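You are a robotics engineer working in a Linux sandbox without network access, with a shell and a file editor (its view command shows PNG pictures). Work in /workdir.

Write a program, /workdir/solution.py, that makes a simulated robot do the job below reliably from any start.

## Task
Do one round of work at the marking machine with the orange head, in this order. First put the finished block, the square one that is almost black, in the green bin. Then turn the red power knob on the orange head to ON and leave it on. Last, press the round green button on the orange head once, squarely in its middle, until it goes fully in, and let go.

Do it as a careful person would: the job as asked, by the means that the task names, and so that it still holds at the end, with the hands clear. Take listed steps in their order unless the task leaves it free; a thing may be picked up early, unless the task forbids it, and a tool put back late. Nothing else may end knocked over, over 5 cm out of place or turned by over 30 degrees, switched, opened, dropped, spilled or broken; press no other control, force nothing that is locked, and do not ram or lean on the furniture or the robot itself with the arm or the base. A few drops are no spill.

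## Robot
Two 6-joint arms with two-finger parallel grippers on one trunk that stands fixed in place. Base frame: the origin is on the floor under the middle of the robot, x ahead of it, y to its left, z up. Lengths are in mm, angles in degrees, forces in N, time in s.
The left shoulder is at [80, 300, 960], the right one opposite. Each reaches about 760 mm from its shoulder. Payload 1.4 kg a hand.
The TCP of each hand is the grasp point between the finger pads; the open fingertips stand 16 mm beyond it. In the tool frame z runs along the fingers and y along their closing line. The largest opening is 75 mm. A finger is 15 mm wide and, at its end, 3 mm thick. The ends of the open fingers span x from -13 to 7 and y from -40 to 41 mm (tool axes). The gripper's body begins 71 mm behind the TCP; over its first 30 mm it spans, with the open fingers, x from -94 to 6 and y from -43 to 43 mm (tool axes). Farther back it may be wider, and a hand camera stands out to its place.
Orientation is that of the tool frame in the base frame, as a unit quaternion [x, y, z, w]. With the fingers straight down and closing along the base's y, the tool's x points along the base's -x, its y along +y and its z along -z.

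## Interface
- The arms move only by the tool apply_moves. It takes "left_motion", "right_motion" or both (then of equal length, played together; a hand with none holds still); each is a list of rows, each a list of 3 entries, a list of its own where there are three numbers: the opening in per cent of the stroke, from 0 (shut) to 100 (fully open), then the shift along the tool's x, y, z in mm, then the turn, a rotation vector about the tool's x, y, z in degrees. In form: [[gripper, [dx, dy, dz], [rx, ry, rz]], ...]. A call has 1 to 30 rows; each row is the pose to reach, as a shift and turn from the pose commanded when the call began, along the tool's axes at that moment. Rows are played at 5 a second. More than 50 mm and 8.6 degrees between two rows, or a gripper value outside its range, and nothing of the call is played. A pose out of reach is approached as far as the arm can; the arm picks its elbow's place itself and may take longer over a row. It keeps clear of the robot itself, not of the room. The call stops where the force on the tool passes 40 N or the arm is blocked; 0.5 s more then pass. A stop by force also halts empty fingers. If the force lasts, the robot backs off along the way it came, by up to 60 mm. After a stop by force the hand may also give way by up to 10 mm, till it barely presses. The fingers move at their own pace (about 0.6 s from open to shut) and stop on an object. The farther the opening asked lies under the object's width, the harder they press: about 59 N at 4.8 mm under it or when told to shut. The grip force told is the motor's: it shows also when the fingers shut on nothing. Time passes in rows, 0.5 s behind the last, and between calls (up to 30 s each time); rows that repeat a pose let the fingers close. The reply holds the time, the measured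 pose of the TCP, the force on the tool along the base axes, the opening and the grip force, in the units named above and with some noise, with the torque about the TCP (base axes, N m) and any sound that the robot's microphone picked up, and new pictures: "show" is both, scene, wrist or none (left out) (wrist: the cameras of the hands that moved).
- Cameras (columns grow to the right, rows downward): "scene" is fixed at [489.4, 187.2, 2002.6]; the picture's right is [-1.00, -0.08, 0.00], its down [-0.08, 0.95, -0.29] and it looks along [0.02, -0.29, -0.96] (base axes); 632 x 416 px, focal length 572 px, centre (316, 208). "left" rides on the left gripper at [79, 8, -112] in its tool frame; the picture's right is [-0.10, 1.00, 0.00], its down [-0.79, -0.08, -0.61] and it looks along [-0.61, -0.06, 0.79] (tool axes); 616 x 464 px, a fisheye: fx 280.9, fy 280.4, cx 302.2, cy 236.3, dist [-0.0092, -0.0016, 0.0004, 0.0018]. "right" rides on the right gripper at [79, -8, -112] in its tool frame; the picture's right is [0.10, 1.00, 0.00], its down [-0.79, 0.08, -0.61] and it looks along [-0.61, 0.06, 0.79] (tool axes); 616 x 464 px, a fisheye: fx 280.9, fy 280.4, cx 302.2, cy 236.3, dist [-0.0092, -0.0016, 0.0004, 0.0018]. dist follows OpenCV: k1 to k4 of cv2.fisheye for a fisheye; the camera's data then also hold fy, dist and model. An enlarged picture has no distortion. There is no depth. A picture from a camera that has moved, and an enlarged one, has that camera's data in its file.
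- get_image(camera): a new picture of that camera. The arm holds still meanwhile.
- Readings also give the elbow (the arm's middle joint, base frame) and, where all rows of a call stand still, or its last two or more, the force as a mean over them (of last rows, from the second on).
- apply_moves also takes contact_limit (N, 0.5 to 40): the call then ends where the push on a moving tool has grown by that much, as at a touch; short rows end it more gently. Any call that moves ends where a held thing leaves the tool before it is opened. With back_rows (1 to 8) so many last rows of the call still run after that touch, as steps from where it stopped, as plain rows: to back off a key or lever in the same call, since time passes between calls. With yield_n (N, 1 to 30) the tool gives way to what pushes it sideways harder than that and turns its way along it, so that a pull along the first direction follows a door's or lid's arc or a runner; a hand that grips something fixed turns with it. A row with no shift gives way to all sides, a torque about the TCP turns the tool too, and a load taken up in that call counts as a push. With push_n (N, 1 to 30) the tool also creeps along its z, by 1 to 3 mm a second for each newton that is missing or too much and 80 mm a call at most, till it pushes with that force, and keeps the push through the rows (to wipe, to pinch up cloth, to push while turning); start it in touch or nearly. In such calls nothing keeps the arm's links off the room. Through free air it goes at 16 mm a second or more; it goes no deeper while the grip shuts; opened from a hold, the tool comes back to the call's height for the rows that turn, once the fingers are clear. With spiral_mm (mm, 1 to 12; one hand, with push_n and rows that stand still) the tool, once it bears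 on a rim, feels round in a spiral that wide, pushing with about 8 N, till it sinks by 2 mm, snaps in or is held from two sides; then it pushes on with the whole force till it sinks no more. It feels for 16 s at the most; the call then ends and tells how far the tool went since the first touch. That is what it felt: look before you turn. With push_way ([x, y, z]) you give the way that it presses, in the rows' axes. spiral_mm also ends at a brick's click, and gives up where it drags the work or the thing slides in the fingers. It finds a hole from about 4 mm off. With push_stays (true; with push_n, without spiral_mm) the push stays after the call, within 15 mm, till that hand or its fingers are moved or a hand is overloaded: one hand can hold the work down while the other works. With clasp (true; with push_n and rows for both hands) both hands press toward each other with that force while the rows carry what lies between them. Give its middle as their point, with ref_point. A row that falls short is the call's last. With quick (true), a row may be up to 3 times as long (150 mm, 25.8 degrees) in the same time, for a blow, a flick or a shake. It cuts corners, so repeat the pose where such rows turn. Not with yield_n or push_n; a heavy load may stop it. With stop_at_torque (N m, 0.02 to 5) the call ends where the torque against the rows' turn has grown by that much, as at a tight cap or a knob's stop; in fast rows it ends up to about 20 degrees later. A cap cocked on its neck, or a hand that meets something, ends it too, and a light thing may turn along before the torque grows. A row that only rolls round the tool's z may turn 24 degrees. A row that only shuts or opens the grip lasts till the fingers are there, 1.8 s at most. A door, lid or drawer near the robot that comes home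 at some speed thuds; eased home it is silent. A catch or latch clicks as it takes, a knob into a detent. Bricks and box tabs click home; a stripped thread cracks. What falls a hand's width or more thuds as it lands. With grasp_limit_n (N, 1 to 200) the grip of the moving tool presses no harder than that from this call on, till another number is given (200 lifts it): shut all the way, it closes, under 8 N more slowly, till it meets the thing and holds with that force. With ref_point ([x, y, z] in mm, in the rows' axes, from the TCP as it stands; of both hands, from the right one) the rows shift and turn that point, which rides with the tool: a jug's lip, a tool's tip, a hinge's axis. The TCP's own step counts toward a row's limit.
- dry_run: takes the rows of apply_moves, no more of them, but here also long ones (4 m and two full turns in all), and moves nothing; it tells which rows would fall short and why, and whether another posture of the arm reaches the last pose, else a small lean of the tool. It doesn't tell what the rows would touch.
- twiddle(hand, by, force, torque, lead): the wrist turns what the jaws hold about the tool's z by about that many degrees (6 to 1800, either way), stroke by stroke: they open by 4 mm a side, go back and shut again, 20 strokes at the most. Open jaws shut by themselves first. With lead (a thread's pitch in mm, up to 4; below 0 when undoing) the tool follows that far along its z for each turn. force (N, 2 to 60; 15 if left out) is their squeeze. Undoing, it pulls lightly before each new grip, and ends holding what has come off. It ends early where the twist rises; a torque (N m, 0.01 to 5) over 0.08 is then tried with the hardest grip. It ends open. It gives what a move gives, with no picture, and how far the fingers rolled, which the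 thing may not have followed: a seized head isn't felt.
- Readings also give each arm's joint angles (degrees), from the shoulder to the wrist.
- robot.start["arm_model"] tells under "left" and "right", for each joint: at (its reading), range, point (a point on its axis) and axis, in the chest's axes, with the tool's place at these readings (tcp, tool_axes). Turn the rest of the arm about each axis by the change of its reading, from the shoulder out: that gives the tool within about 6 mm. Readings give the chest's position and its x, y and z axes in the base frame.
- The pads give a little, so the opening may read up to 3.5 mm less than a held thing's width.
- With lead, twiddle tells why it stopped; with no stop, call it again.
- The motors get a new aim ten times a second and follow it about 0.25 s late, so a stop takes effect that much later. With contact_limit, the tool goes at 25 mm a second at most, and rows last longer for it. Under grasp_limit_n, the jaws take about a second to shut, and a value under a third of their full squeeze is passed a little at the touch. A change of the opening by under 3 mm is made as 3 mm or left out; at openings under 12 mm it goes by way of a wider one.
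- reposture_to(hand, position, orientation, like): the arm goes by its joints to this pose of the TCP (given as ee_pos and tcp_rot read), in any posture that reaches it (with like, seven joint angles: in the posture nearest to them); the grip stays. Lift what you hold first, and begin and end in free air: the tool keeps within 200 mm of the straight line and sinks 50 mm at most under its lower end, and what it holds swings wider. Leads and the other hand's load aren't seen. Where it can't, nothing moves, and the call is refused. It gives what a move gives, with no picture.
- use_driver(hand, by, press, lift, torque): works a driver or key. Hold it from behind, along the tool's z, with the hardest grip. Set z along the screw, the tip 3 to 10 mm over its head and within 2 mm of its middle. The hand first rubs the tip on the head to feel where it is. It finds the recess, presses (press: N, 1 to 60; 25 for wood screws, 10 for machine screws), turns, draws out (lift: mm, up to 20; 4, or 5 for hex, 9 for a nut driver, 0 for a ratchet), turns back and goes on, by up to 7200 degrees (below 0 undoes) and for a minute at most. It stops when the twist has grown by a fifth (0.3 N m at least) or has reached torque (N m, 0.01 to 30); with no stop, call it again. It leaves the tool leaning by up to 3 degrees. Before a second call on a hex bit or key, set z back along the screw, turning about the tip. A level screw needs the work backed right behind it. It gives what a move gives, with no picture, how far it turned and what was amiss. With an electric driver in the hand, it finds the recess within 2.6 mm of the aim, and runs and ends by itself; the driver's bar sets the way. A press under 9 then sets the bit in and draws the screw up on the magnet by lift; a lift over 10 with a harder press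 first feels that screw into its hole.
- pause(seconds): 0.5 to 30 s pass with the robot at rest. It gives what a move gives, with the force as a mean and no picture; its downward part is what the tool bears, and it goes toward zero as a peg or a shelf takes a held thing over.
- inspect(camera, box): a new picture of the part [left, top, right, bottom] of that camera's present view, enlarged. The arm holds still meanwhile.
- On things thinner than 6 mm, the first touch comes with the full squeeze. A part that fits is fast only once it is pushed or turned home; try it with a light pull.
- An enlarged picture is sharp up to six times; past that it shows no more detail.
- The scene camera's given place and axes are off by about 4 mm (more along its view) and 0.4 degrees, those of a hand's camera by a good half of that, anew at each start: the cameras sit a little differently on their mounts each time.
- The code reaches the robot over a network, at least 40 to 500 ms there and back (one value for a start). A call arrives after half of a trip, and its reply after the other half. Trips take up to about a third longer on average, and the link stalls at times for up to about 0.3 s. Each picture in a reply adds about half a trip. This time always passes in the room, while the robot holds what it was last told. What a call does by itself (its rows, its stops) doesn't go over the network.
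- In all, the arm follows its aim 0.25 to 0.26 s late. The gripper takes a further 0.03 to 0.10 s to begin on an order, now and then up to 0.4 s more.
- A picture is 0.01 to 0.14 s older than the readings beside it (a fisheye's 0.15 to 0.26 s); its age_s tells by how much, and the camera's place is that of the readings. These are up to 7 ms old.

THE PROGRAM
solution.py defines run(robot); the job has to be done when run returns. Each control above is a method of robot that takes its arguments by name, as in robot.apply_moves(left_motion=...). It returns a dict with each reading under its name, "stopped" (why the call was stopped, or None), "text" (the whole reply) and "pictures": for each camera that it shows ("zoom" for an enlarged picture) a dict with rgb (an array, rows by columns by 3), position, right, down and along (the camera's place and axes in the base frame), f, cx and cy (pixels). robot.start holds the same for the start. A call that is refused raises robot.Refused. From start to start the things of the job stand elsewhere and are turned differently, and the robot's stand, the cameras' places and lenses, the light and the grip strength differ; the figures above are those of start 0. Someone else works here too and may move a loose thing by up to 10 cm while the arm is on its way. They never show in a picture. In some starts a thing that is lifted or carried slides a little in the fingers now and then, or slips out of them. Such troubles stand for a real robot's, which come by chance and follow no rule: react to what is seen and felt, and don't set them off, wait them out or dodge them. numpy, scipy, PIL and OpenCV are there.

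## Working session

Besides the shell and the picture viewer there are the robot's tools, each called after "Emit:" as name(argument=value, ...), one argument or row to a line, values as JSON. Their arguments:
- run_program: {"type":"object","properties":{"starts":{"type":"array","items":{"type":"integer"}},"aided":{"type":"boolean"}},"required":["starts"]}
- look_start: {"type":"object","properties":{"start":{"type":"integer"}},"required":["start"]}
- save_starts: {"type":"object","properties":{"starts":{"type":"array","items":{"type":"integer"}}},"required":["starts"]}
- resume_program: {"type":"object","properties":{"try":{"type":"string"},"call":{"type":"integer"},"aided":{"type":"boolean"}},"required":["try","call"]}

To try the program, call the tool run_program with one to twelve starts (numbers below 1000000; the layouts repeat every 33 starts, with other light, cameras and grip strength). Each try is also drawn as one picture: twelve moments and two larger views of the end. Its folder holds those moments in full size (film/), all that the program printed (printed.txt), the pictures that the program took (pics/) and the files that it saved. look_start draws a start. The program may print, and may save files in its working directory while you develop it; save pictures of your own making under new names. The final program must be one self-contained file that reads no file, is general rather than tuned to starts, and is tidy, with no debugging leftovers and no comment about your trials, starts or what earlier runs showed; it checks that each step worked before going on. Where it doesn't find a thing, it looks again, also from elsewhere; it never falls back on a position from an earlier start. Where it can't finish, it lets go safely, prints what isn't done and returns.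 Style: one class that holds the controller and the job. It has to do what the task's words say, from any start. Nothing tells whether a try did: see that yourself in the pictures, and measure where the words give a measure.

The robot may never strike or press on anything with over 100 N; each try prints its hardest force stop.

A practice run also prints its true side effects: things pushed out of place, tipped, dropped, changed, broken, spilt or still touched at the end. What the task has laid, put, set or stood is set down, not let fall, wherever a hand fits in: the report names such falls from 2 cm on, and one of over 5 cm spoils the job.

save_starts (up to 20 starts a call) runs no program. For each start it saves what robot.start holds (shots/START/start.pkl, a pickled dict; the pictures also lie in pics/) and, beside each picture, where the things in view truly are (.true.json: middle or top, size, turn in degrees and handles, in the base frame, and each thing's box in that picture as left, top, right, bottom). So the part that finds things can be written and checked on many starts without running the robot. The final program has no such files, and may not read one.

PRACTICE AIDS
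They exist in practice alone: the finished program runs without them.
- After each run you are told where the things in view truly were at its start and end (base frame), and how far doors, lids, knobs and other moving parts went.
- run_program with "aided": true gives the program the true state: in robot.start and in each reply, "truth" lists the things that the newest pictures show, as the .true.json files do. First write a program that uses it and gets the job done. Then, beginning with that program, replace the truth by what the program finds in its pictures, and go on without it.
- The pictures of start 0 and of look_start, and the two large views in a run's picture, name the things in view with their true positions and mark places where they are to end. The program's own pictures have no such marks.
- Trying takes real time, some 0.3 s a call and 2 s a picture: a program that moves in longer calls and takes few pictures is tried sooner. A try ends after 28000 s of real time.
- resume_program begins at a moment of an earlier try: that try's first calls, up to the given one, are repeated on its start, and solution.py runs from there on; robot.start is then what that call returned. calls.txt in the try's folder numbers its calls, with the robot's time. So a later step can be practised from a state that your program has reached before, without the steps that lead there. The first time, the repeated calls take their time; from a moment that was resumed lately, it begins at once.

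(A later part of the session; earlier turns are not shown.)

```bash
cd /workdir && cat build.sh && wc -l src/* && cat src/a_geom.py
```

```text
#!/bin/bash
cd /workdir; cat src/a_geom.py src/b_vision.py src/c_job.py > src/main.py
if [ "$1" = clean ]; then cp src/main.py solution.py; else cat src/main.py src/z_debug.py $1 > solution.py; fi
python3 -m py_compile solution.py
  153 src/a_geom.py
  228 src/b_vision.py
  425 src/c_job.py
  806 src/main.py
   54 src/z_debug.py
 1666 total
"""One round at the marking machine: block into the bin, power knob to ON, press the button.

The scene camera tells roughly where things are. The arm's readings are off by several degrees,
so close to each thing its outline is fitted in the hand camera's picture, which tells where the
hand truly is. Lengths are in mm and angles in degrees; a pose is a 4 x 4 matrix.
"""
from functools import lru_cache
from itertools import product
from types import SimpleNamespace

import cv2
import numpy as np
from numpy.linalg import inv, norm
from scipy.ndimage import map_coordinates
from scipy.optimize import least_squares
from scipy.spatial import ConvexHull
from scipy.spatial.transform import Rotation


# Poses

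def pose_of(position=(0, 0, 0), turn=(0, 0, 0)):
    pose = np.eye(4)
    pose[:3, :3] = Rotation.from_rotvec(turn, degrees=True).as_matrix()
    pose[:3, 3] = position
    return pose


def turn_of(pose):
    return Rotation.from_matrix(pose[:3, :3]).as_rotvec(degrees=True)


def heading_of(vector):
    return np.degrees(np.arctan2(vector[1], vector[0]))


def apply(pose, points):
    return np.asarray(points, float) @ pose[:3, :3].T + pose[:3, 3]


def nudged(pose, change):
    """The pose shifted by change[:3] and turned about its own origin by change[3:], in base axes."""
    result = pose_of(pose[:3, 3] + change[:3], change[3:])
    result[:3, :3] = result[:3, :3] @ pose[:3, :3]
    return result


def change_between(start, end):
    return np.concatenate([end[:3, 3] - start[:3, 3], turn_of(end @ inv(start))])


def shifted(pose, shift):
    return pose_of(shift) @ pose


def tool_pose(position, tilt, heading=0.0):
    """Fingers closing level, leaning by tilt from straight down toward the heading."""
    return pose_of(position, (0, 0, heading)) @ pose_of(turn=(0, 180 - tilt, 0))


# Shapes: each is a list of convex solids

def solid(corners):
    corners = np.array(corners, float)
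    hull = ConvexHull(corners)
    edges = [(*np.delete(hull.simplices[face], k), face, other)
             for face, others in enumerate(hull.neighbors) for k, other in enumerate(others)
             if face < other and hull.equations[face, :3] @ hull.equations[other, :3] < 0.9999]
    return SimpleNamespace(corners=corners, planes=hull.equations, edges=np.array(edges))


def box(xs, ys, zs):
    return solid(list(product(xs, ys, zs)))


def rounded_box(xs, ys, zs, radius):
    ways = np.array([way for way in product((0, 1), repeat=3) if any(way)], float)
    inset = radius * (1 - ways / norm(ways, axis=1, keepdims=True))
    return solid(np.vstack([corner + inset * inward for corner, inward
                            in zip(product(xs, ys, zs), product((1, -1), repeat=3))]))


def prism(profile, ys):
    return solid([(x, y, z) for x, z in profile for y in ys])


def disc(xs, y, z, radius):
    angles = np.linspace(0, 2 * np.pi, 24, endpoint=False)
    return solid([(x, y + radius * np.cos(a), z + radius * np.sin(a)) for x in xs for a in angles])


def placed(pose, shape):
    back = inv(pose)
    return [SimpleNamespace(corners=apply(pose, s.corners), planes=s.planes @ back, edges=s.edges)
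            for s in shape]


def corners_of(shape):
    return np.vstack([s.corners for s in shape])


def edge_points(shape, spacing=5.0):
    return np.vstack([np.linspace(a, b, int(norm(b - a) / spacing) + 2)
                      for s in shape for a, b in s.corners[s.edges[:, :2]]])


def clearance(points, shape):
    """A lower bound of the points' distance from the shape; below zero inside it."""
    return min((points @ s.planes[:, :3].T + s.planes[:, 3]).max(axis=1).min() for s in shape)


BENCH_HEIGHT = 850.0  # nominal: the fits start from it

# The block, about its middle.
BLOCK_WIDTH, BLOCK_HEIGHT = 50.0, 25.0
BLOCK = [box((-25, 25), (-25, 25), (-12.5, 12.5))]

# The bin, about the middle of its foot; x points to its low front.
BIN_FLOOR, BIN_RIM = 2.5, 90.0
BIN_SIDE = [(-135, 0), (-135, 90), (78, 90), (135, 48), (105, 0)]
BIN_SIDES = [prism(BIN_SIDE, (-90, -87)), prism(BIN_SIDE, (87, 90)),
             box((-135, 78), (-93, -80), (86, 90)), box((-135, 78), (80, 93), (86, 90))]
BIN = BIN_SIDES + [prism([(-135, 0), (-135, 90), (135, 48), (105, 0)], (-90, 90))]
BIN_WALLS = BIN_SIDES + [box((-135, -132), (-90, 90), (0, 90)),
                         prism([(102, 0), (105, 0), (135, 48), (132, 48)], (-90, 90))]

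# The machine, about the foot of the knob; x points into the head.
KNOB_ABOVE_BENCH = 240.0
KNOB_TOP, KNOB_BAR_WIDTH, KNOB_DOT_RADIUS, KNOB_ON = -32.5, 10.5, 13.0, 90.0
BUTTON_FACE, BUTTON_STROKE = np.array([-14.0, -100.0, -10.0]), 5.0
HEAD = [rounded_box((0, 220), (-150, 50), (-90, 60), 13.5)]
BASE_PLATE = [box((-110, 250), (-200, 100), (-240, -210))]
PANEL = {"orange": HEAD,
         "yellow": [box((-0.6, 0), (-45.2, 45.2), (-45.2, 45.2))],
         "green": [disc((BUTTON_FACE[0], -4), *BUTTON_FACE[1:], 12)]}

# The hand, about the TCP, and the arm.
FULL_GAP = 75.0
FINGER_END = np.array([-4.0, 0.0, 16.0])
FINGER_SECTIONS = [(16, -10, 2, 3), (-8, -35, 3, 6), (-45, -66, 4, 24), (-66, -94, 5, 30)]
HAND_BODY = [box((-94, 6), (-43, 43), (-88, -66)), box((-90, -10), (-34, 34), (-205, -88))]
WRIST_IN_TOOL, WRIST_LINK, SHOULDER_OFFSET = np.array([-44.3, 0.0, -166.0]), 74.0, 20.0
LONGEST_STRETCH = 512.5


@lru_cache(maxsize=None)
def fingers(gap):
    """Both fingertips, then the rest of both fingers; a section is z, x from, x to, thickness."""
    return [solid([(x, side * (gap / 2 + y), z) for z, x0, x1, thickness in sections
                   for x in (x0, x1) for y in (0, thickness)])
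            for sections in (FINGER_SECTIONS[:2], FINGER_SECTIONS[1:]) for side in (-1, 1)]
```

```bash
cd /workdir && cat src/b_vision.py
```

```text
# Pictures

def camera_pose(picture):
    pose = pose_of(picture["position"])
    axes = np.array([picture["right"], picture["down"], picture["along"]])
    pose[:3, :3] = Rotation.from_matrix(axes.T).as_matrix()
    return pose


def lens_factor(picture, angle):
    return np.polyval([*picture["dist"][::-1], 1.0], angle ** 2)


def project(picture, points):
    """The pixels of points that are given in the camera's frame."""
    if picture.get("model") == "fisheye":
        off_axis = np.maximum(norm(points[..., :2], axis=-1), 1e-9)
        angle = np.arctan2(off_axis, points[..., 2])
        scale = angle * lens_factor(picture, angle) / off_axis
    else:
        scale = 1 / np.maximum(points[..., 2], 1e-3)
    focal = (picture["f"], picture.get("fy", picture["f"]))
    return points[..., :2] * scale[..., None] * focal + (picture["cx"], picture["cy"])


def rays(picture, pixels):
    """The directions of pixels in the camera's frame."""
    focal = (picture["f"], picture.get("fy", picture["f"]))
    flat = (np.asarray(pixels, float) - (picture["cx"], picture["cy"])) / focal
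    ahead = np.ones(flat.shape[:-1])
    if picture.get("model") == "fisheye":
        angle = radius = np.maximum(norm(flat, axis=-1), 1e-9)
        for _ in range(4):
            angle = radius / lens_factor(picture, angle)
        ahead = radius / np.tan(angle)
    return np.concatenate([flat, ahead[..., None]], axis=-1)


def on_level(picture, pixels, height):
    """Where the pixels' rays meet a level plane, in the base frame."""
    eye, ways = picture["pose"][:3, 3], rays(picture, pixels) @ picture["pose"][:3, :3].T
    return eye + ways * (height - eye[2]) / np.minimum(ways[..., 2:], -1e-3)


def pixels_of(picture, points):
    return project(picture, apply(inv(picture["pose"]), points))


def sample(image, pixels):
    return map_coordinates(image, [pixels[..., 1], pixels[..., 0]], order=1, mode="nearest")


def colour_map(picture, colour):
    """An image that is high where the picture has that colour, whatever the light."""
    red, green, blue = cv2.split(cv2.GaussianBlur(picture["rgb"].astype(np.float32), (0, 0), 0.6))
    if colour == "green":
        return ((green - np.maximum(red, blue)) / (green + 20)).clip(0.03, 0.35)
    if colour == "yellow":
        return (green - blue) / (np.maximum(red, green) + 20)
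    if colour == "orange":
        return (red - blue) / (red + 20) * (8 * (red - green) / (red + 20) + 1).clip(0, 1)
    if colour == "white":
        return blue / (red + 20)
    # Dark: shadows on the bench are dark too, but yellower than steel.
    return 0.7 * np.log((blue + 25) / (green + 25)).clip(-0.25, 0.05) - 0.5 * np.log(np.maximum(red, green) + 40)


def largest_patch(mask):
    count, labels, stats, _ = cv2.connectedComponentsWithStats(mask.astype(np.uint8))
    if count < 2:
        return np.empty((0, 2))
    return np.argwhere(labels == 1 + stats[1:, cv2.CC_STAT_AREA].argmax())[:, ::-1]


def covered(shape, ways):
    """Which rays from the origin meet the shape."""
    hit = np.zeros(len(ways), bool)
    for s in shape:
        slope = ways @ s.planes[:, :3].T
        depth = -s.planes[:, 3] / np.where(slope == 0, 1e-12, slope)
        hit |= np.where(slope < 0, depth, 0).max(axis=1) < np.where(slope >= 0, depth, np.inf).min(axis=1)
    return hit


def outline(picture, shape, pose, hidden=(), spacing=3.0):
    """The visible outline of a shape at a pose in the camera's frame: its points in the shape's
    frame, their pixels and the outward normals there. What may hide it is in the camera's frame."""
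    shape = placed(pose, shape)
    points, outward = [np.empty((0, 3))], [np.empty((0, 3))]
    for s in shape:
        facing = s.planes[:, 3] > 0
        for ends in s.corners[s.edges[facing[s.edges[:, 2]] != facing[s.edges[:, 3]], :2]]:
            count = int(min(norm(np.diff(project(picture, ends), axis=0)) / spacing + 0.7, 200))
            points.append(ends[0] + np.outer((np.arange(count) + 0.5) / max(count, 1), ends[1] - ends[0]))
            across = np.cross(*ends)
            outward.append(np.tile(across * -np.sign(across @ s.corners.mean(axis=0)), (count, 1)))
    points, outward = np.vstack(points), np.vstack(outward)
    pixels = project(picture, points)
    normals = project(picture, points + 0.05 * outward / norm(outward, axis=1, keepdims=True)) - pixels
    along = np.cross(points, outward)
    along = project(picture, points + 0.05 * along / norm(along, axis=1, keepdims=True)) - pixels
    normals -= along * ((normals * along).sum(axis=1) / (along ** 2).sum(axis=1))[:, None]
    normals /= norm(normals, axis=1, keepdims=True)
    size = np.array(picture["rgb"].shape[1::-1])
    seen = ((pixels > 4) & (pixels < size - 5)).all(axis=1) & (points[:, 2] > 0.5 * norm(points, axis=1))
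    seen &= ~covered([*shape, *hidden], rays(picture, pixels + 0.3 * normals))
    seen &= ~covered(hidden, rays(picture, pixels + 4 * normals))
    return apply(inv(pose), points[seen]), pixels[seen], normals[seen]


def best_shift(images, outlines, slack):
    """The shift in pixels that lays the outlines best on the images' edges."""
    step = max(1.5, slack / 20)
    line = np.arange(-np.ceil(slack / step), np.ceil(slack / step) + 1) * step
    shifts = np.array(list(product(line, line)))
    score = np.zeros(len(shifts))
    for image, (_, pixels, normals) in zip(images, outlines):
        if len(pixels):
            some = slice(None, None, len(pixels) // 80 + 1)
            smooth = cv2.GaussianBlur(image, (0, 0), step)
            spots, across = pixels[some] + shifts[:, None], 1.5 * step * normals[some]
            contrast = sample(smooth, spots - across) - sample(smooth, spots + across)
            score += np.tanh(contrast / 0.2).mean(axis=1) * np.sqrt(len(pixels))
    return shifts[(score * (1 - 0.15 * (norm(shifts, axis=1) / slack) ** 2)).argmax()]


def find_edges(image, pixels, normals, reach):
    """How far along each normal the image steps down, and whether there is such a step."""
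    offsets = np.arange(-np.ceil(reach) - 3, np.ceil(reach) + 3.1, 0.5)
    profiles = sample(image, pixels[:, None] + offsets[:, None] * normals[:, None])
    kernel = np.array([0.5, 1, 1, 0.7, 0, -0.7, -1, -1, -0.5]) / 3.2
    steps = np.lib.stride_tricks.sliding_window_view(profiles, len(kernel), axis=1) @ kernel
    offsets = offsets[4:-4]
    best = (steps * (1 - 0.5 * (offsets / offsets[-1]) ** 2))[:, 1:-1].argmax(axis=1) + 1
    before, peak, after = (steps[np.arange(len(best)), best + k] for k in (-1, 0, 1))
    between = (0.5 * (before - after) / np.minimum(before - 2 * peak + after, -1e-9)).clip(-1, 1)
    return offsets[best] + 0.5 * between, (peak > 0.06) & (peak >= np.maximum(before, after))


def fit_outline(picture, parts, pose_at, spread, slack, hidden=()):
    """Fits the parts (colour: shape), which lie at pose_at(change) in the camera's frame.

    spread is how large each of the change's six numbers may well be, slack how many pixels the
    outline may be off. Returns the change and the share of the outline that lies on an edge.
    """
    images = [colour_map(picture, colour) for colour in parts]
    spread, scaled, share = np.array(spread, float), np.zeros(6), 0.0
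    for reach in (None, min(slack, 14), min(slack, 7), 4, 3, 3):
        outlines = [outline(picture, shape, pose_at(scaled * spread), hidden) for shape in parts.values()]
        points, pixels, normals = map(np.vstack, zip(*outlines))
        if len(points) < 12:
            return scaled * spread, 0.0
        if reach is None:
            offsets, found = normals @ best_shift(images, outlines, slack), np.ones(len(points), bool)
        else:
            offsets, found = map(np.concatenate, zip(*[find_edges(image, *line[1:], reach)
                                                       for image, line in zip(images, outlines)]))
        edges = pixels + offsets[:, None] * normals
        tolerance = max(0.7, (reach or slack) / 4)

        def misses(guess):
            return ((project(picture, apply(pose_at(guess * spread), points)) - edges) * normals).sum(axis=1)

        def residuals(guess):
            miss = misses(guess)[found] / tolerance
            weight = min(1.0, np.sqrt(60 / len(points))) * (5 if reach is None else 1)
            return np.concatenate([weight * np.sign(miss) * np.sqrt(np.log1p(miss ** 2)), guess])

        scaled = least_squares(residuals, scaled, max_nfev=15).x
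        share = np.mean(found & (abs(misses(scaled)) < 1.2))
    return scaled * spread, share


def fit_standing(picture, parts, guess, spread, slack, hidden=()):
    """Fits the pose of an upright thing; spread is for its place, height and heading, slack in mm."""
    view = inv(picture["pose"])
    place, height, heading = spread
    slack *= picture["f"] / norm(apply(view, guess[:3, 3]))
    change, share = fit_outline(picture, parts, lambda change: view @ nudged(guess, change),
                                (place, place, height, 0, 0, heading), slack, placed(view, hidden))
    return nudged(guess, change), share


def rectangle_guesses(picture, pixels, height):
    """The middle of a patch as it lies on a level plane, and the headings of its four sides."""
    middle, _, angle = cv2.minAreaRect(on_level(picture, pixels, height)[:, :2].astype(np.float32))
    return np.array(middle), angle + np.arange(4) * 90.0


def dark_spots(picture, height, around, span, count=6):
    """The places on a level plane that look most like a dark block on a light ground."""
    cell = 3.0
    line = np.arange(-span, span, cell)
    grid = np.stack([*np.meshgrid(around[0] + line, around[1] + line), np.full((len(line),) * 2, height)], -1)
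    pixels = pixels_of(picture, grid)
    dark = sample(colour_map(picture, "dark") - colour_map(picture, "green"), pixels)
    core = cv2.blur(dark, (11, 11))
    ring = [np.roll(cv2.blur(dark, (5, 5)), np.round(16 * np.array([np.cos(a), np.sin(a)])).astype(int), (0, 1))
            for a in np.linspace(0, 2 * np.pi, 12, endpoint=False)]
    contrast = core - np.percentile(ring, 60, axis=0)
    inside = ((pixels > 0) & (pixels < picture["rgb"].shape[1::-1])).all(axis=-1)
    peaks = inside & (contrast > 0.12) & (contrast == cv2.dilate(contrast, np.ones((19, 19))))
    return grid[peaks][np.argsort(-contrast[peaks])][:count]


def darkness(picture, pose):
    """The brightness of a block at that pose, as a share of that of the ground around it."""
    _, pixels, normals = outline(picture, BLOCK, inv(picture["pose"]) @ pose)
    middle = pixels_of(picture, pose[:3, 3])
    grey = picture["rgb"].astype(np.float32).mean(axis=2)
    inner = sample(grey, middle + 0.6 * (pixels - middle))
    outer = sample(grey, middle + 1.7 * (pixels - middle))
    return np.median(inner) / max(np.percentile(outer, 70), 1.0)


def knob_angle(picture, machine):
    """The knob's angle by the white dot on its bar, or None where the dot isn't seen."""
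    angles = np.arange(-40.0, 131.0)
    ways = np.stack([0 * angles, -np.sin(np.radians(angles)), np.cos(np.radians(angles))], axis=1)
    white = colour_map(picture, "white")
    arc = np.mean([sample(white, pixels_of(picture, apply(machine, ways * radius + (KNOB_TOP, 0, 0))))
                   for radius in KNOB_DOT_RADIUS + np.arange(-2, 3)], axis=0)
    arc -= np.median(arc)
    peak = arc.argmax()
    dot = (arc > arc[peak] / 2) & (abs(angles - angles[peak]) < 20)
    return np.average(angles[dot], weights=arc[dot]) if arc[peak] > 0.15 else None
```

```bash
cd /workdir && cat src/c_job.py
```

```text
class MarkingRound:
    """The controller and the job. The right hand takes the block, the left works the machine.

    A step that can't be finished raises RuntimeError.
    """

    def __init__(self, robot):
        self.robot = robot
        self.readings = dict(robot.start)
        hands = ("left", "right")
        self.aim = {hand: self.read_pose(hand) for hand in hands}
        self.error = {hand: np.zeros(6) for hand in hands}  # from the read pose to the true one
        self.opening = {hand: FULL_GAP for hand in hands}
        self.mount = {hand: inv(self.read_pose(hand)) @ camera_pose(robot.start["pictures"][hand])
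                      for hand in hands}
        self.mount_checked = set()
        self.shoulder = {hand: np.array([*robot.start["arm_model"][hand]["point"][0][:2], 0.0])
                         + robot.start["chest position"] for hand in hands}
        self.machine = self.bin = self.block = None
        self.held = None  # the block's pose in the right tool's frame while it is held

    # The arms

    def call(self, control, **arguments):
        reply = getattr(self.robot, control)(**arguments)
        self.readings.update(reply)
        return reply

    def read_pose(self, hand):
        turn = Rotation.from_quat(self.readings[f"{hand}_tcp_rot"]).as_rotvec(degrees=True)
        return pose_of(self.readings[f"{hand}_ee_pos"], turn)

    def pose(self, hand):
        return nudged(self.read_pose(hand), self.error[hand])

    def gap(self, hand):
        return self.readings[f"{hand}_finger_gap"]

    def stretch(self, hand, pose):
        """The distance from the shoulder to the wrist for a pose as the readings give it."""
        wrist = apply(pose, WRIST_IN_TOOL) - self.shoulder[hand]
        out = np.array([*wrist[:2], 0.0]) / norm(wrist[:2])
        link = out * (pose[:3, 2] @ out) + (0, 0, pose[2, 2])
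        return norm(wrist - WRIST_LINK * link / norm(link) - SHOULDER_OFFSET * out)

    def overreach(self, hand, pose):
        """By how much a true pose lies beyond the arm's reach."""
        return self.stretch(hand, nudged(pose, -self.error[hand])) - LONGEST_STRETCH

    def drawn_in(self, hand, pose):
        """The pose, drawn level toward the shoulder until the arm reaches it."""
        for _ in range(5):
            out = (pose[:3, 3] - self.shoulder[hand]) * (1, 1, 0)
            pose = shifted(pose, -out / norm(out) * max(0.0, self.stretch(hand, pose) - LONGEST_STRETCH))
        return pose

    def play(self, hand, aims, **options):
        """Sends the aims as rows. Returns whether they ran without a stop."""
        back, lead = inv(self.aim[hand]), change_between(self.read_pose(hand), self.aim[hand])
        rows = [[100 * self.opening[hand] / FULL_GAP, (back @ aim)[:3, 3].tolist(), turn_of(back @ aim).tolist()]
                for aim in aims]
        stopped = self.call("apply_moves", **{f"{hand}_motion": rows}, **options)["stopped"]
        self.aim[hand] = nudged(self.read_pose(hand), lead) if stopped else aims[-1]
        return not stopped

    def move(self, hand, target, step=30.0, **options):
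        """Goes straight to a true pose, aiming past it by as much as the arm now hangs behind."""
        lead = change_between(self.read_pose(hand), self.aim[hand]).clip(-30, 30)
        change = change_between(self.aim[hand], nudged(nudged(target, -self.error[hand]), lead))
        count = min(int(max(norm(change[:3]) / step, norm(change[3:]) / 6)) + 1, 29)
        aims = [self.drawn_in(hand, nudged(self.aim[hand], change * (k + 1) / count)) for k in range(count)]
        return self.play(hand, aims + aims[-1:], **options)

    def travel(self, hand, *targets):
        for target in targets:
            if not self.move(hand, target):
                raise RuntimeError(f"the {hand} arm was stopped on its way: {self.readings['stopped']}")

    def is_at(self, hand, target, tolerance):
        miss = change_between(self.pose(hand), target)
        return norm(miss[:3]) < tolerance and norm(miss[3:]) < max(tolerance, 1.5)

    def settle(self, hand, target, tolerance=1.5, tries=5):
        """Moves again and again, since friction leaves the arm short. Returns whether it got there."""
        for _ in range(tries):
            if self.is_at(hand, target, tolerance) or not self.move(hand, target, step=15.0):
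                break
        return self.is_at(hand, target, tolerance)

    def set_opening(self, hand, opening):
        self.opening[hand] = float(np.clip(opening, 0, FULL_GAP))
        self.play(hand, [self.aim[hand]] * 3)

    def hand_shape(self, hand, gap):
        x, y, z = self.mount[hand][:3, 3]
        camera = [box((-10, x), (y - 6, y + 6), (z - 14, z - 3)),
                  box((x - 8, x + 22), (y - 13, y + 13), (z - 24, z + 6))]
        return fingers(round(gap)) + HAND_BODY + camera

    def obstacles(self):
        return placed(self.bin, BIN_WALLS) + placed(self.machine, HEAD + BASE_PLATE)

    # Looking

    def picture(self, camera, around=None):
        """A new picture with the camera's true pose, enlarged around some points if they are given."""
        view = dict(self.robot.start["pictures"][camera])
        view["pose"] = camera_pose(view) if camera == "scene" else self.pose(camera) @ self.mount[camera]
        if around is None:
            return {**self.call("get_image", camera=camera)["pictures"][camera], "pose": view["pose"]}
        size = np.array(view["rgb"].shape[1::-1])
        pixels = pixels_of(view, around).clip(0, size)
        half = np.clip(np.ptp(pixels, axis=0).max() / 2 + (15 if camera == "scene" else 45), 50, 175)
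        middle = ((pixels.min(axis=0) + pixels.max(axis=0)) / 2).clip(half, size - half)
        part = [int(edge) for edge in (*(middle - half), *(middle + half))]
        return {**self.call("inspect", camera=camera, box=part)["pictures"]["zoom"], "pose": view["pose"]}

    def in_the_way(self, camera):
        """The robot's own parts that may hide something from a camera, in the base frame."""
        shape = []
        for hand in ("left", "right"):
            own = self.hand_shape(hand, self.gap(hand))
            shape += placed(self.pose(hand), own[:-2] if camera == hand else own)
        if self.held is not None:
            shape += placed(self.pose("right") @ self.held, BLOCK)
        return shape

    def check_mount(self, hand, picture):
        """Finds where the camera truly sits on the hand from the fingertips in its picture."""
        mount = self.mount[hand]
        change, share = fit_outline(picture, {"dark": fingers(round(self.gap(hand)))[:2]},
                                    lambda change: inv(nudged(mount, change)), (3, 3, 3, 0, 0, 0),
                                    picture["f"] / 25, placed(inv(mount), fingers(round(self.gap(hand)))[2:]))
        if share > 0.7 and norm(change) < 9:
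            self.mount[hand] = nudged(mount, change)
            self.mount_checked.add(hand)

    def sight(self, hand, parts, pose, around=None, share_needed=0.55):
        """Fits the hand's true pose to a thing of known pose. Returns the picture, or None if the
        thing isn't there."""
        picture = self.picture(hand, around)
        if hand not in self.mount_checked and self.held is None and self.gap(hand) > 30:
            self.check_mount(hand, picture)
        guess, mount = self.pose(hand), self.mount[hand]
        hidden = placed(inv(guess @ mount), self.in_the_way(hand))
        change, share = fit_outline(picture, parts, lambda change: inv(nudged(guess, change) @ mount) @ pose,
                                    (15, 15, 15, 3, 3, 3), 0.17 * picture["f"], hidden)
        error = change_between(self.read_pose(hand), nudged(guess, change))
        if share < share_needed or norm(error[:3]) > 40 or norm(error[3:]) > 11:
            return None
        self.error[hand] = error
        return {**picture, "pose": self.pose(hand) @ mount}

    def search(self, what, find, hand):
        """Looks for a thing with the scene camera, then with the arm out of its way and with the
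        hand's camera from two places."""
        side = 1 if hand == "left" else -1
        found = find("scene")
        for y, heading in ((450, -35), (150, 0)):
            if found is None:
                self.travel(hand, tool_pose((390, side * y, 1080), 25, side * heading))
                found = find("scene")
            if found is None:
                found = find(hand)
        if found is None:
            raise RuntimeError(f"{what} isn't in sight")
        return found

    def find_machine(self, camera):
        picture = self.picture(camera)
        orange = (colour_map(picture, "orange") > 0.55).astype(np.uint8)
        patch = largest_patch(cv2.morphologyEx(orange, cv2.MORPH_OPEN, np.ones((5, 5))))
        if len(patch) < 300:
            return None
        height = BENCH_HEIGHT + KNOB_ABOVE_BENCH
        middle, headings = rectangle_guesses(picture, patch, height + 40)
        facing = heading_of(middle)
        headings = [min(headings, key=lambda h: abs((h - facing + 180) % 360 - 180)), facing - 15, facing + 15]
        to_knob = pose_of(-corners_of(HEAD).mean(axis=0) * (1, 1, 0))
        pose, share = max((fit_standing(picture, {"orange": HEAD}, pose_of((*middle, height), (0, 0, h)) @ to_knob,
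                                        (40, 10, 15), 70, self.in_the_way(camera)) for h in headings),
                          key=lambda fit: fit[1])
        return pose if share > 0.45 else None

    def find_bin(self, camera):
        picture = self.picture(camera)
        patch = largest_patch(colour_map(picture, "green") > 0.24)
        if len(patch) < 300:
            return None
        middle, headings = rectangle_guesses(picture, patch, BENCH_HEIGHT + 55)
        if camera == "scene":
            picture = self.picture(camera, on_level(picture, patch, BENCH_HEIGHT))
        hidden = self.in_the_way(camera) + placed(self.machine, HEAD)
        pose, share = max((fit_standing(picture, {"green": BIN}, pose_of((*middle, BENCH_HEIGHT), (0, 0, h)),
                                        (30, 10, 10), 40, hidden) for h in headings), key=lambda fit: fit[1])
        return pose if share > 0.5 else None

    def find_block(self, camera):
        """The almost black square block on the bench within the right arm's reach."""
        picture, height = self.picture(camera), self.bin[2, 3] + BLOCK_HEIGHT / 2
        hidden = self.in_the_way(camera)
        spots = dark_spots(picture, height, self.bin[:2, 3] * (0.8, 1), 380, count=12)
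        free = ~covered(placed(pose_of(-picture["pose"][:3, 3]), hidden + placed(self.bin, BIN)),
                        spots - picture["pose"][:3, 3])
        best, best_share = None, 0.55
        for spot in spots[free & (spots[:, 0] > 400)][:4]:
            close = self.picture(camera, apply(pose_of(spot), corners_of(BLOCK)))
            pose, share = max((fit_standing(close, {"dark": BLOCK}, pose_of(spot, (0, 0, h)), (15, 5, 20), 15, hidden)
                               for h in (0, 22, 45, 67)), key=lambda fit: fit[1])
            if share > best_share and darkness(close, pose) < 0.41:
                best, best_share = pose, share
            if best_share > 0.75:
                break
        return best

    # The block

    def plan_grip(self):
        """The grip on the block that keeps the hand clearest of what stands around it."""
        middle, obstacles = self.block[:3, 3], self.obstacles()
        points = edge_points(self.hand_shape("right", 70))
        outward = heading_of(middle - self.shoulder["right"])
        grips = []
        for quarter, tilt, ahead in product(range(4), (30, 35, 40, 45, 50), (4, -2, -8, -14)):
            heading = heading_of(self.block[:3, 0]) + 90 * quarter
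            askew = abs((heading - outward + 180) % 360 - 180)
            grip = shifted(pose_of(middle, (0, 0, heading)), (0, 0, 7)) @ tool_pose((ahead, 0, 0), tilt)
            if askew < 68 and self.overreach("right", shifted(grip, (0, 0, 40))) < -4:
                room = min(clearance(apply(grip, points), obstacles), 14)
                grips.append((room - askew / 15 - abs(tilt - 35) / 5 - abs(ahead + 2) / 6, room, grip))
        if not grips or max(grips, key=lambda grip: grip[0])[1] < 0:
            raise RuntimeError("the hand can't get at the block")
        return max(grips, key=lambda grip: grip[0])[2]

    def sight_block(self):
        around = apply(self.block, corners_of(BLOCK))
        if "right" not in self.mount_checked:
            around = np.vstack([around, apply(self.pose("right"), corners_of(fingers(FULL_GAP)[:2]))])
        return self.sight("right", {"dark": BLOCK}, self.block, around)

    def reach_for_block(self):
        """Brings the fingers round the block, looking on the way. False if it isn't where it was."""
        grip = self.plan_grip()
        away = 0.5 * (np.array([0, 0, 1]) - grip[:3, 2])
        self.travel("right", shifted(grip, 100 * away))
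        if not self.sight_block():
            return False
        for distance, tolerance in ((48, 3.0), (24, 2.5), (0, 2.0)):
            self.settle("right", shifted(grip, distance * away), tolerance)
            if not self.sight_block():
                self.travel("right", shifted(self.pose("right"), (100 - distance) * away))
                return False
        return self.settle("right", grip, 2.5) or self.is_at("right", grip, 4.5)

    def pick_block(self):
        """Grips the block and lifts it a little. Returns whether it is in the hand."""
        self.set_opening("right", FULL_GAP)
        if self.reach_for_block():
            self.set_opening("right", 0)
            self.held = inv(self.pose("right")) @ self.block
            if self.is_holding():
                self.move("right", shifted(self.pose("right"), (0, 0, 30)), step=10.0)
        return self.is_holding()

    def is_holding(self):
        if self.held is not None and not BLOCK_WIDTH - 6 < self.gap("right") < BLOCK_WIDTH + 4:
            self.held = None
        return self.held is not None

    def way_into_bin(self):
        """A frame on the bin's floor whose x leads away from the right shoulder."""
        outward = heading_of(self.bin[:3, 3] - self.shoulder["right"])
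        quarters = round((outward - heading_of(self.bin[:3, 0])) / 90)
        return self.bin @ pose_of((0, 0, BIN_FLOOR), (0, 0, 90 * quarters))

    def plan_release(self):
        """The pose that sets the block lowest in the bin, within reach and clear of the walls."""
        floor, obstacles = self.way_into_bin(), self.obstacles()
        block = placed(self.held, BLOCK)
        points = edge_points(self.hand_shape("right", BLOCK_WIDTH + 8) + block)
        side = 10 * np.sign(apply(inv(floor), self.shoulder["right"])[1])
        best, lowest = None, np.inf
        for tilt in range(34, 68, 2):
            lean = tool_pose((0, side, 0), tilt)
            touching = -apply(lean, corners_of(block))[:, 2].min()
            for lift in range(0, 60, 2):
                height = touching + lift + (lean @ self.held)[2, 3]
                if height > lowest - 0.5:
                    break
                pose = floor @ shifted(lean, (0, 0, touching + lift))
                for _ in range(3):
                    pose = shifted(pose, -floor[:3, 0] * self.overreach("right", shifted(pose, (0, 0, 10))))
                room, pose = max(((clearance(apply(near, points), obstacles), near)
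                                  for near in (shifted(pose, -floor[:3, 0] * back) for back in (0, 4, 8, 14, 22))),
                                 key=lambda option: option[0])
                if room > 4.5 and apply(inv(floor) @ pose, self.held[:3, 3])[0] > -95:
                    best, lowest = pose, height
                    break
        if best is None:
            raise RuntimeError("the hand can't get into the bin")
        return best

    def over_bin(self, release, height, back=0.0):
        """The release pose raised until the block is that high over the rim, as far in as the arm reaches."""
        forward = self.way_into_bin()[:3, 0]
        foot = apply(release @ self.held, corners_of(BLOCK))[:, 2].min()
        pose = shifted(release, (0, 0, max(0.0, self.bin[2, 3] + BIN_RIM + height - foot)) - back * forward)
        for _ in range(3):
            pose = shifted(pose, -forward * max(0.0, self.overreach("right", shifted(pose, (0, 0, 10)))))
        return pose

    def sight_bin(self):
        """Checks the hand against the bin, and finds the bin anew if it has been moved."""
        if not self.sight("right", {"green": BIN}, self.bin):
            self.bin = self.search("the bin", self.find_bin, "right")
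            return False
        return True

    def carry_to_bin(self):
        """Carries the block over and sets it down. False if it is lost on the way."""
        release = self.plan_release()
        before = self.over_bin(release, 35, back=120)
        here = self.pose("right")
        self.move("right", shifted(here, (0, 0, before[2, 3] - here[2, 3])), step=20.0)
        for height, back in ((35, 120), (25, 0)):
            if not self.is_holding():
                return False
            self.settle("right", self.over_bin(release, height, back), 6.0)
            self.sight_bin()
            release = self.plan_release()
        way_out = [self.over_bin(release, 30, 120)]
        for height in (20, -15, -45):
            way_out.append(self.over_bin(release, height))
            self.settle("right", way_out[-1], 3.0, tries=3)
        self.settle("right", release, 2.0, tries=3)
        self.set_opening("right", BLOCK_WIDTH + 10)
        self.held = None
        self.travel("right", *way_out[::-1])
        return True

    def put_block_in_bin(self):
        self.machine = self.search("the machine", self.find_machine, "left")
        self.bin = self.search("the bin", self.find_bin, "right")
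        self.block = self.search("the block", self.find_block, "right")
        self.travel("right", shifted(self.pose("right"), (0, 0, 90)))
        for _ in range(6):
            if self.pick_block() and self.carry_to_bin():
                self.travel("right", tool_pose((400, -330, 1020), 40))
                return
            self.block = self.search("the block", self.find_block, "right")
        raise RuntimeError("the block could not be got into the bin")

    # The machine

    def at_panel(self, point, roll=0.0):
        """The left hand square to the panel, with the fingers' end at a point of the machine."""
        return self.machine @ tool_pose(point, 90) @ pose_of(turn=(0, 0, roll)) @ pose_of(-FINGER_END)

    def sight_panel(self):
        around = apply(self.machine, [(0, y, z) for y in (-150, 50) for z in (-90, 60)])
        around = np.vstack([around, apply(self.pose("left"), corners_of(fingers(round(self.gap("left")))[:2]))])
        picture = self.sight("left", PANEL, self.machine, around)
        if picture is None:
            raise RuntimeError("the machine's panel isn't in sight")
        return picture

    def read_knob(self):
        """The knob's angle, looked at from a little way off."""
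        for point in ((-95, -20, 25), (-120, 10, 50), (-110, -50, 0)):
            self.travel("left", self.at_panel(point))
            angle = knob_angle(self.sight_panel(), self.machine)
            if angle is not None:
                return angle
        raise RuntimeError("the knob's setting can't be seen")

    def turn_knob(self, angle):
        """Grips the bar, which stands at that angle, turns it to ON and lets go."""
        self.set_opening("left", 40)
        for depth, tolerance in ((KNOB_TOP - 25, 3.0), (KNOB_TOP - 8, 2.0)):
            self.settle("left", self.at_panel((depth, 0, 0), angle), tolerance)
            self.sight_panel()
        self.settle("left", self.at_panel((KNOB_TOP + 17, 0, 0), angle), 2.0)
        self.set_opening("left", 0)
        if abs(self.gap("left") - KNOB_BAR_WIDTH) < 5:
            for roll in np.linspace(angle, KNOB_ON + 4, 7)[1:]:
                if not self.move("left", self.at_panel((KNOB_TOP + 17, 0, 0), roll)):
                    break
        self.set_opening("left", 40)
        self.travel("left", shifted(self.pose("left"), -55 * self.machine[:3, 0]))

    def switch_on(self):
        self.travel("left", tool_pose((400, 300, 1000), 20))
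        for _ in range(4):
            angle = self.read_knob()
            if angle > KNOB_ON - 5:
                return
            self.turn_knob(angle)
        raise RuntimeError("the knob doesn't stay at ON")

    def press_button(self):
        self.set_opening("left", 0)
        for distance, tolerance in ((40, 3.0), (18, 1.5), (6, 1.0)):
            self.settle("left", self.at_panel(BUTTON_FACE - (distance, 0, 0)), tolerance)
            self.sight_panel()
        self.settle("left", self.at_panel(BUTTON_FACE - (4, 0, 0)), 1.0)
        self.play("left", [self.aim["left"]] * 10, push_n=18, push_stays=True)
        self.sight_panel()
        self.travel("left", self.at_panel(BUTTON_FACE - (60, 0, 0)))
        self.travel("left", tool_pose((450, 300, 1080), 70))

    def run(self):
        steps = [("put the block in the bin", self.put_block_in_bin),
                 ("turn the power knob to ON", self.switch_on),
                 ("press the button", self.press_button)]
        for done, (name, step) in enumerate(steps):
            try:
                step()
            except (RuntimeError, self.robot.Refused) as reason:
                print(f"Not done: {'; '.join(name for name, _ in steps[done:])} ({reason}).")
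                return
            print(f"Done: {name}.")


def run(robot):
    MarkingRound(robot).run()
```

```bash
cd /workdir && cat src/z_debug.py && cat dev/vis0.py && cat dev/e3.py && ls runs dev tmp
```

```text
import pickle as _pickle, sys as _sys
_LOG = []; _OUT = []
np.set_printoptions(suppress=True, precision=1, linewidth=200)
def _p(*a): _OUT.append(' '.join(str(x) for x in a))
def _who():
    f = _sys._getframe(2); names = []
    while f and len(names) < 3:
        if f.f_code.co_name not in ('<genexpr>', '<lambda>', '_call', '_fit', '_move', '_play', 'play', 'move', 'call', '_sight'): names.append(f.f_code.co_name)
        f = f.f_back
    return '<'.join(names)
_c0 = MarkingRound.call
def _call(self, control, **a):
    r = _c0(self, control, **a)
    _LOG.append(dict(kind='call', control=control, args=a, reply=r, who=_who(), err={h: e.copy() for h, e in self.error.items()}, mount={h: e.copy() for h, e in self.mount.items()},
                     things=(self.machine, self.bin, self.block, self.held), readings={k: v for k, v in self.readings.items() if k not in ('pictures', 'truth', 'arm_model')}))
    if r.get('stopped'): _p('   STOP', r['stopped'])
    for line in r['text'].split('\n'):
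        if not line.startswith(('t:', 'left_', 'right_', 'chest', 'taken', 'left joints allow', 'right joints allow')) and 'times; it has' not in line: _p('   TEXT', line)
    return r
MarkingRound.call = _call
def _n(): return sum(1 for e in _LOG if e['kind'] == 'call')
_m0 = MarkingRound.move
def _move(self, hand, target, *a, **k):
    r = _m0(self, hand, target, *a, **k)
    _p(f"#{_n()} t{self.readings['t']} {_who()} {hand[0]} to", target[:3, 3], 'miss', change_between(target, self.pose(hand)), 'lead', change_between(self.read_pose(hand), self.aim[hand])[:3], 'F', np.array(self.readings[hand + '_force']).round(), 'g', self.gap(hand))
    return r
MarkingRound.move = _move
_f0 = fit_outline
def fit_outline(picture, parts, pose_at, spread, slack, hidden=()):
    c, s = _f0(picture, parts, pose_at, spread, slack, hidden)
    _LOG.append(dict(kind='fit', n=_n(), who=_who(), parts=list(parts), share=s, pts=[outline(picture, sh, pose_at(c), hidden)[1] for sh in parts.values()], change=c))
    _p(f"   fit #{_n()} {_who()} {list(parts)[0]} {s:.2f}", c)
    return c, s
_s0 = MarkingRound.sight
def _sight(self, hand, *a, **k):
    r = _s0(self, hand, *a, **k); _p('   sight', r is not None, 'error', self.error[hand], 'at', self.pose(hand)[:3, 3]); return r
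MarkingRound.sight = _sight
def _show(owner, name, fmt):
    f = getattr(owner, name) if owner else globals()[name]
    def g(*a, **k):
        r = f(*a, **k); _p('   ' + name, None if r is None else fmt(r)); return r
    setattr(owner, name, g) if owner else globals().__setitem__(name, g)
_thing = lambda T: f"{T[:3, 3]} h{heading_of(T[:3, 0]):.1f}"
_tool = lambda T: f"{T[:3, 3]} tilt {np.degrees(np.arccos(-T[2, 2])):.0f} h{heading_of(T[:3, 2]):.0f}"
for _name in ('find_machine', 'find_bin', 'find_block'): _show(MarkingRound, _name, _thing)
for _name in ('plan_grip', 'plan_release'): _show(MarkingRound, _name, _tool)
for _name in ('knob_angle', 'darkness'): _show(None, _name, lambda v: f"{v:.2f}")
def run(robot):
    try:
        MarkingRound(robot).run()
    finally:
        _pickle.dump(dict(start=robot.start, log=_LOG), open('log.pkl', 'wb')); open('trace.txt', 'w').write('\n'.join(_OUT) + '\n')
import numpy as np, cv2
from scipy.spatial import ConvexHull
from scipy.spatial.transform import Rotation
from scipy.ndimage import map_coordinates
from scipy.optimize import least_squares

def frame(position=(0,0,0), turn=(0,0,0)):
    T=np.eye(4); T[:3,:3]=Rotation.from_rotvec(turn,degrees=True).as_matrix(); T[:3,3]=position; return T
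def carry(T,p): return np.asarray(p,float)@T[:3,:3].T+T[:3,3]
def cam_frame(pic):
    T=np.eye(4); T[:3,:3]=Rotation.from_matrix(np.array([pic['right'],pic['down'],pic['along']]).T).as_matrix(); T[:3,3]=pic['position']; return T
def project(c,q):
    if c.get('model')=='fisheye':
        r=np.hypot(q[...,0],q[...,1]); th=np.arctan2(r,q[...,2]); k=c['dist']
        d=th*(1+k[0]*th**2+k[1]*th**4+k[2]*th**6+k[3]*th**8)/np.maximum(r,1e-9)
        return np.stack([c['cx']+c['f']*d*q[...,0],c['cy']+c['fy']*d*q[...,1]],-1)
    z=np.maximum(q[...,2],1e-3)
    return np.stack([c['cx']+c['f']*q[...,0]/z,c['cy']+c['f']*q[...,1]/z],-1)
def rays(c,uv):
    uv=np.asarray(uv,float)
    x=(uv[...,0]-c['cx'])/c['f']; y=(uv[...,1]-c['cy'])/c.get('fy',c['f'])
    if c.get('model')=='fisheye':
        d=np.maximum(np.hypot(x,y),1e-9); th=d.copy(); k=c['dist']
        for _ in range(4): th=d/(1+k[0]*th**2+k[1]*th**4+k[2]*th**6+k[3]*th**8)
        return np.stack([x/d*np.sin(th),y/d*np.sin(th),np.cos(th)],-1)
    v=np.stack([x,y,np.ones_like(x)],-1); return v/np.linalg.norm(v,axis=-1,keepdims=True)
def field(rgb,name):
    r,g,b=np.moveaxis(cv2.GaussianBlur(rgb.astype(np.float32),(0,0),0.6),-1,0)
    if name=='green': return ((g-np.maximum(r,b))/(g+20)).clip(0.03,0.4)
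    if name=='yellow': return (g-b)/(np.maximum(r,g)+20)
    if name=='orange': return (r-b)/(r+20)*np.clip((r-g)/(r+20)*8+1,0,1)
    if name=='red': return (r-g)/(r+20)
    if name=='dark': return -0.5*np.log(np.maximum(np.maximum(r,g),b)+40)
def box(x,y,z): return np.array([[a,b,c] for a in x for b in y for c in z],float)
def hits(solid,d):
    eq=ConvexHull(solid).equations; den=d@eq[:,:3].T
    t=-eq[:,3]/np.where(abs(den)<1e-12,1e-12,den)
    return np.where(den<0,t,0).max(-1).clip(0)<np.where(den>=0,t,np.inf).min(-1)
def outline(pic,solids,hidden=(),spacing=4.0):
    I,J,A,N=[],[],[],[]; base=0
    for s in solids:
        h=ConvexHull(s); front=h.equations[:,3]>0; mid=s.mean(0)
        for f in np.flatnonzero(front):
            for k in range(3):
                if front[h.neighbors[f,k]]: continue
                i,j=np.delete(h.simplices[f],k)
                ends=project(pic,s[[i,j]]); n=int(min(200,np.linalg.norm(ends[1]-ends[0])/spacing+0.7))
                nrm=np.cross(s[i],s[j]); nrm*=-np.sign(nrm@mid)/np.linalg.norm(nrm)
                for a in (np.arange(n)+.5)/max(n,1): I.append(base+i);J.append(base+j);A.append(a);N.append(nrm)
        base+=len(s)
    I,J,A,N=np.array(I,int),np.array(J,int),np.array(A)[:,None],np.array(N).reshape(-1,3)
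    V=np.vstack(solids); P=V[I]*(1-A)+V[J]*A; uv=project(pic,P)
    t=project(pic,P+(V[J]-V[I])*1e-4)-uv; n=np.stack([t[:,1],-t[:,0]],1); n/=np.linalg.norm(n,axis=1,keepdims=True)+1e-15
    n*=np.sign(((project(pic,P+N*.05)-uv)*n).sum(1))[:,None]
    H,W=pic['rgb'].shape[:2]
    ok=(uv[:,0]>4)&(uv[:,0]<W-5)&(uv[:,1]>4)&(uv[:,1]<H-5)&(P[:,2]>0.42*np.linalg.norm(P,axis=1))
    for s in solids:
        if len(solids)>1: ok&=~hits(s,rays(pic,uv+0.3*n))
    for s in hidden: ok&=~hits(s,rays(pic,uv))
    return I[ok],J[ok],A[ok],uv[ok],n[ok]
def edges(F,uv,n,reach,least=0.08):
    s=np.arange(-reach-3,reach+3.01,0.5); pts=uv[:,None]+s[None,:,None]*n[:,None]
    prof=map_coordinates(F,[pts[...,1],pts[...,0]],order=1,mode='nearest')
    k=np.array([.5,1,1,.7,0,-.7,-1,-1,-.5]); k/=3.2
    resp=np.stack([prof[:,i:i+9]@k for i in range(len(s)-8)],1); c=s[4:-4]
    score=resp*(1-0.5*(c/(reach+1))**2); b=score[:,1:-1].argmax(1)+1; r=np.arange(len(b))
    y0,y1,y2=resp[r,b-1],resp[r,b],resp[r,b+1]
    off=c[b]+0.5*np.clip(0.5*(y0-y2)/np.minimum(y0-2*y1+y2,-1e-9),-1,1)
    return off,(y1>least)&(b>1)&(b<len(c)-2)
def fit(items,x0,sig,reaches=(20,10,5,3),hidden=None):
    """items: list of (pic, colour, fn(x)->list of solids in camera frame, hidden solids)"""
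    x=np.array(x0,float); sig=np.array(sig,float); Fs=[field(it[0]['rgb'],it[1]) for it in items]
    for reach in reaches:
        obs=[]
        for (pic,col,fn,hid),F in zip(items,Fs):
            I,J,A,uv,n=outline(pic,fn(x),hid(x) if callable(hid) else hid)
            off,ok=edges(F,uv,n,reach); obs.append((I[ok],J[ok],A[ok],(uv+off[:,None]*n)[ok],n[ok],len(ok)))
        def data(x):
            out=[]
            for (pic,col,fn,hid),(I,J,A,uv,n,_) in zip(items,obs):
                V=np.vstack(fn(x)); out.append(((project(pic,V[I]*(1-A)+V[J]*A)-uv)*n).sum(1))
            return out
        sc=max(0.6,reach/5)
        def res(x):
            d=np.concatenate(data(x)); return np.concatenate([np.sign(d)*np.sqrt(np.log1p((d/sc)**2))*.5,(x-x0)/sig])
        x=least_squares(res,x,x_scale=np.minimum(sig,3),max_nfev=12).x
    return x,[(float(np.mean(abs(d)<1.2)*len(d)/max(o[5],1)) if len(d) else 0,o[5]) for d,o in zip(data(x),obs)]
def draw(pic,solids,hid=(),im=None,col=(255,0,255)):
    im=pic['rgb'][:,:,::-1].copy() if im is None else im
    for u,v in outline(pic,solids,hid)[3]: cv2.circle(im,(int(round(u*8)),int(round(v*8))),5,col,-1,cv2.LINE_AA,3)
    return im

def run(robot):
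    m = MarkingRound(robot)
    for hand, s in (('left', 1), ('right', -1)):
        m.travel(hand, shifted(m.pose(hand), (0, 0, 70)), tool_pose((470, s * 420, 930), 12))
        for gap in (75, 36):
            m.set_opening(hand, gap)
            m.call('inspect', camera=hand, box=[190, 130, 420, 360])
    _pickle.dump(dict(start=robot.start, log=_LOG), open('log.pkl', 'wb'))
dev:
base.py
cal_bin.py
cal_panel.py
cam.py
crop.py
e1.py
e2.py
e3.py
m.py
reach.py
stats.py
t_scene.py
vis0.py

runs:
002_start1
003_start0
004_start0
005_start0
006_start0
006_start1
006_start2
006_start3
006_start4
006_start5

tmp:
a.png
b.png
cat.py
m0.png
m1.png
mont.py
tab.py
```

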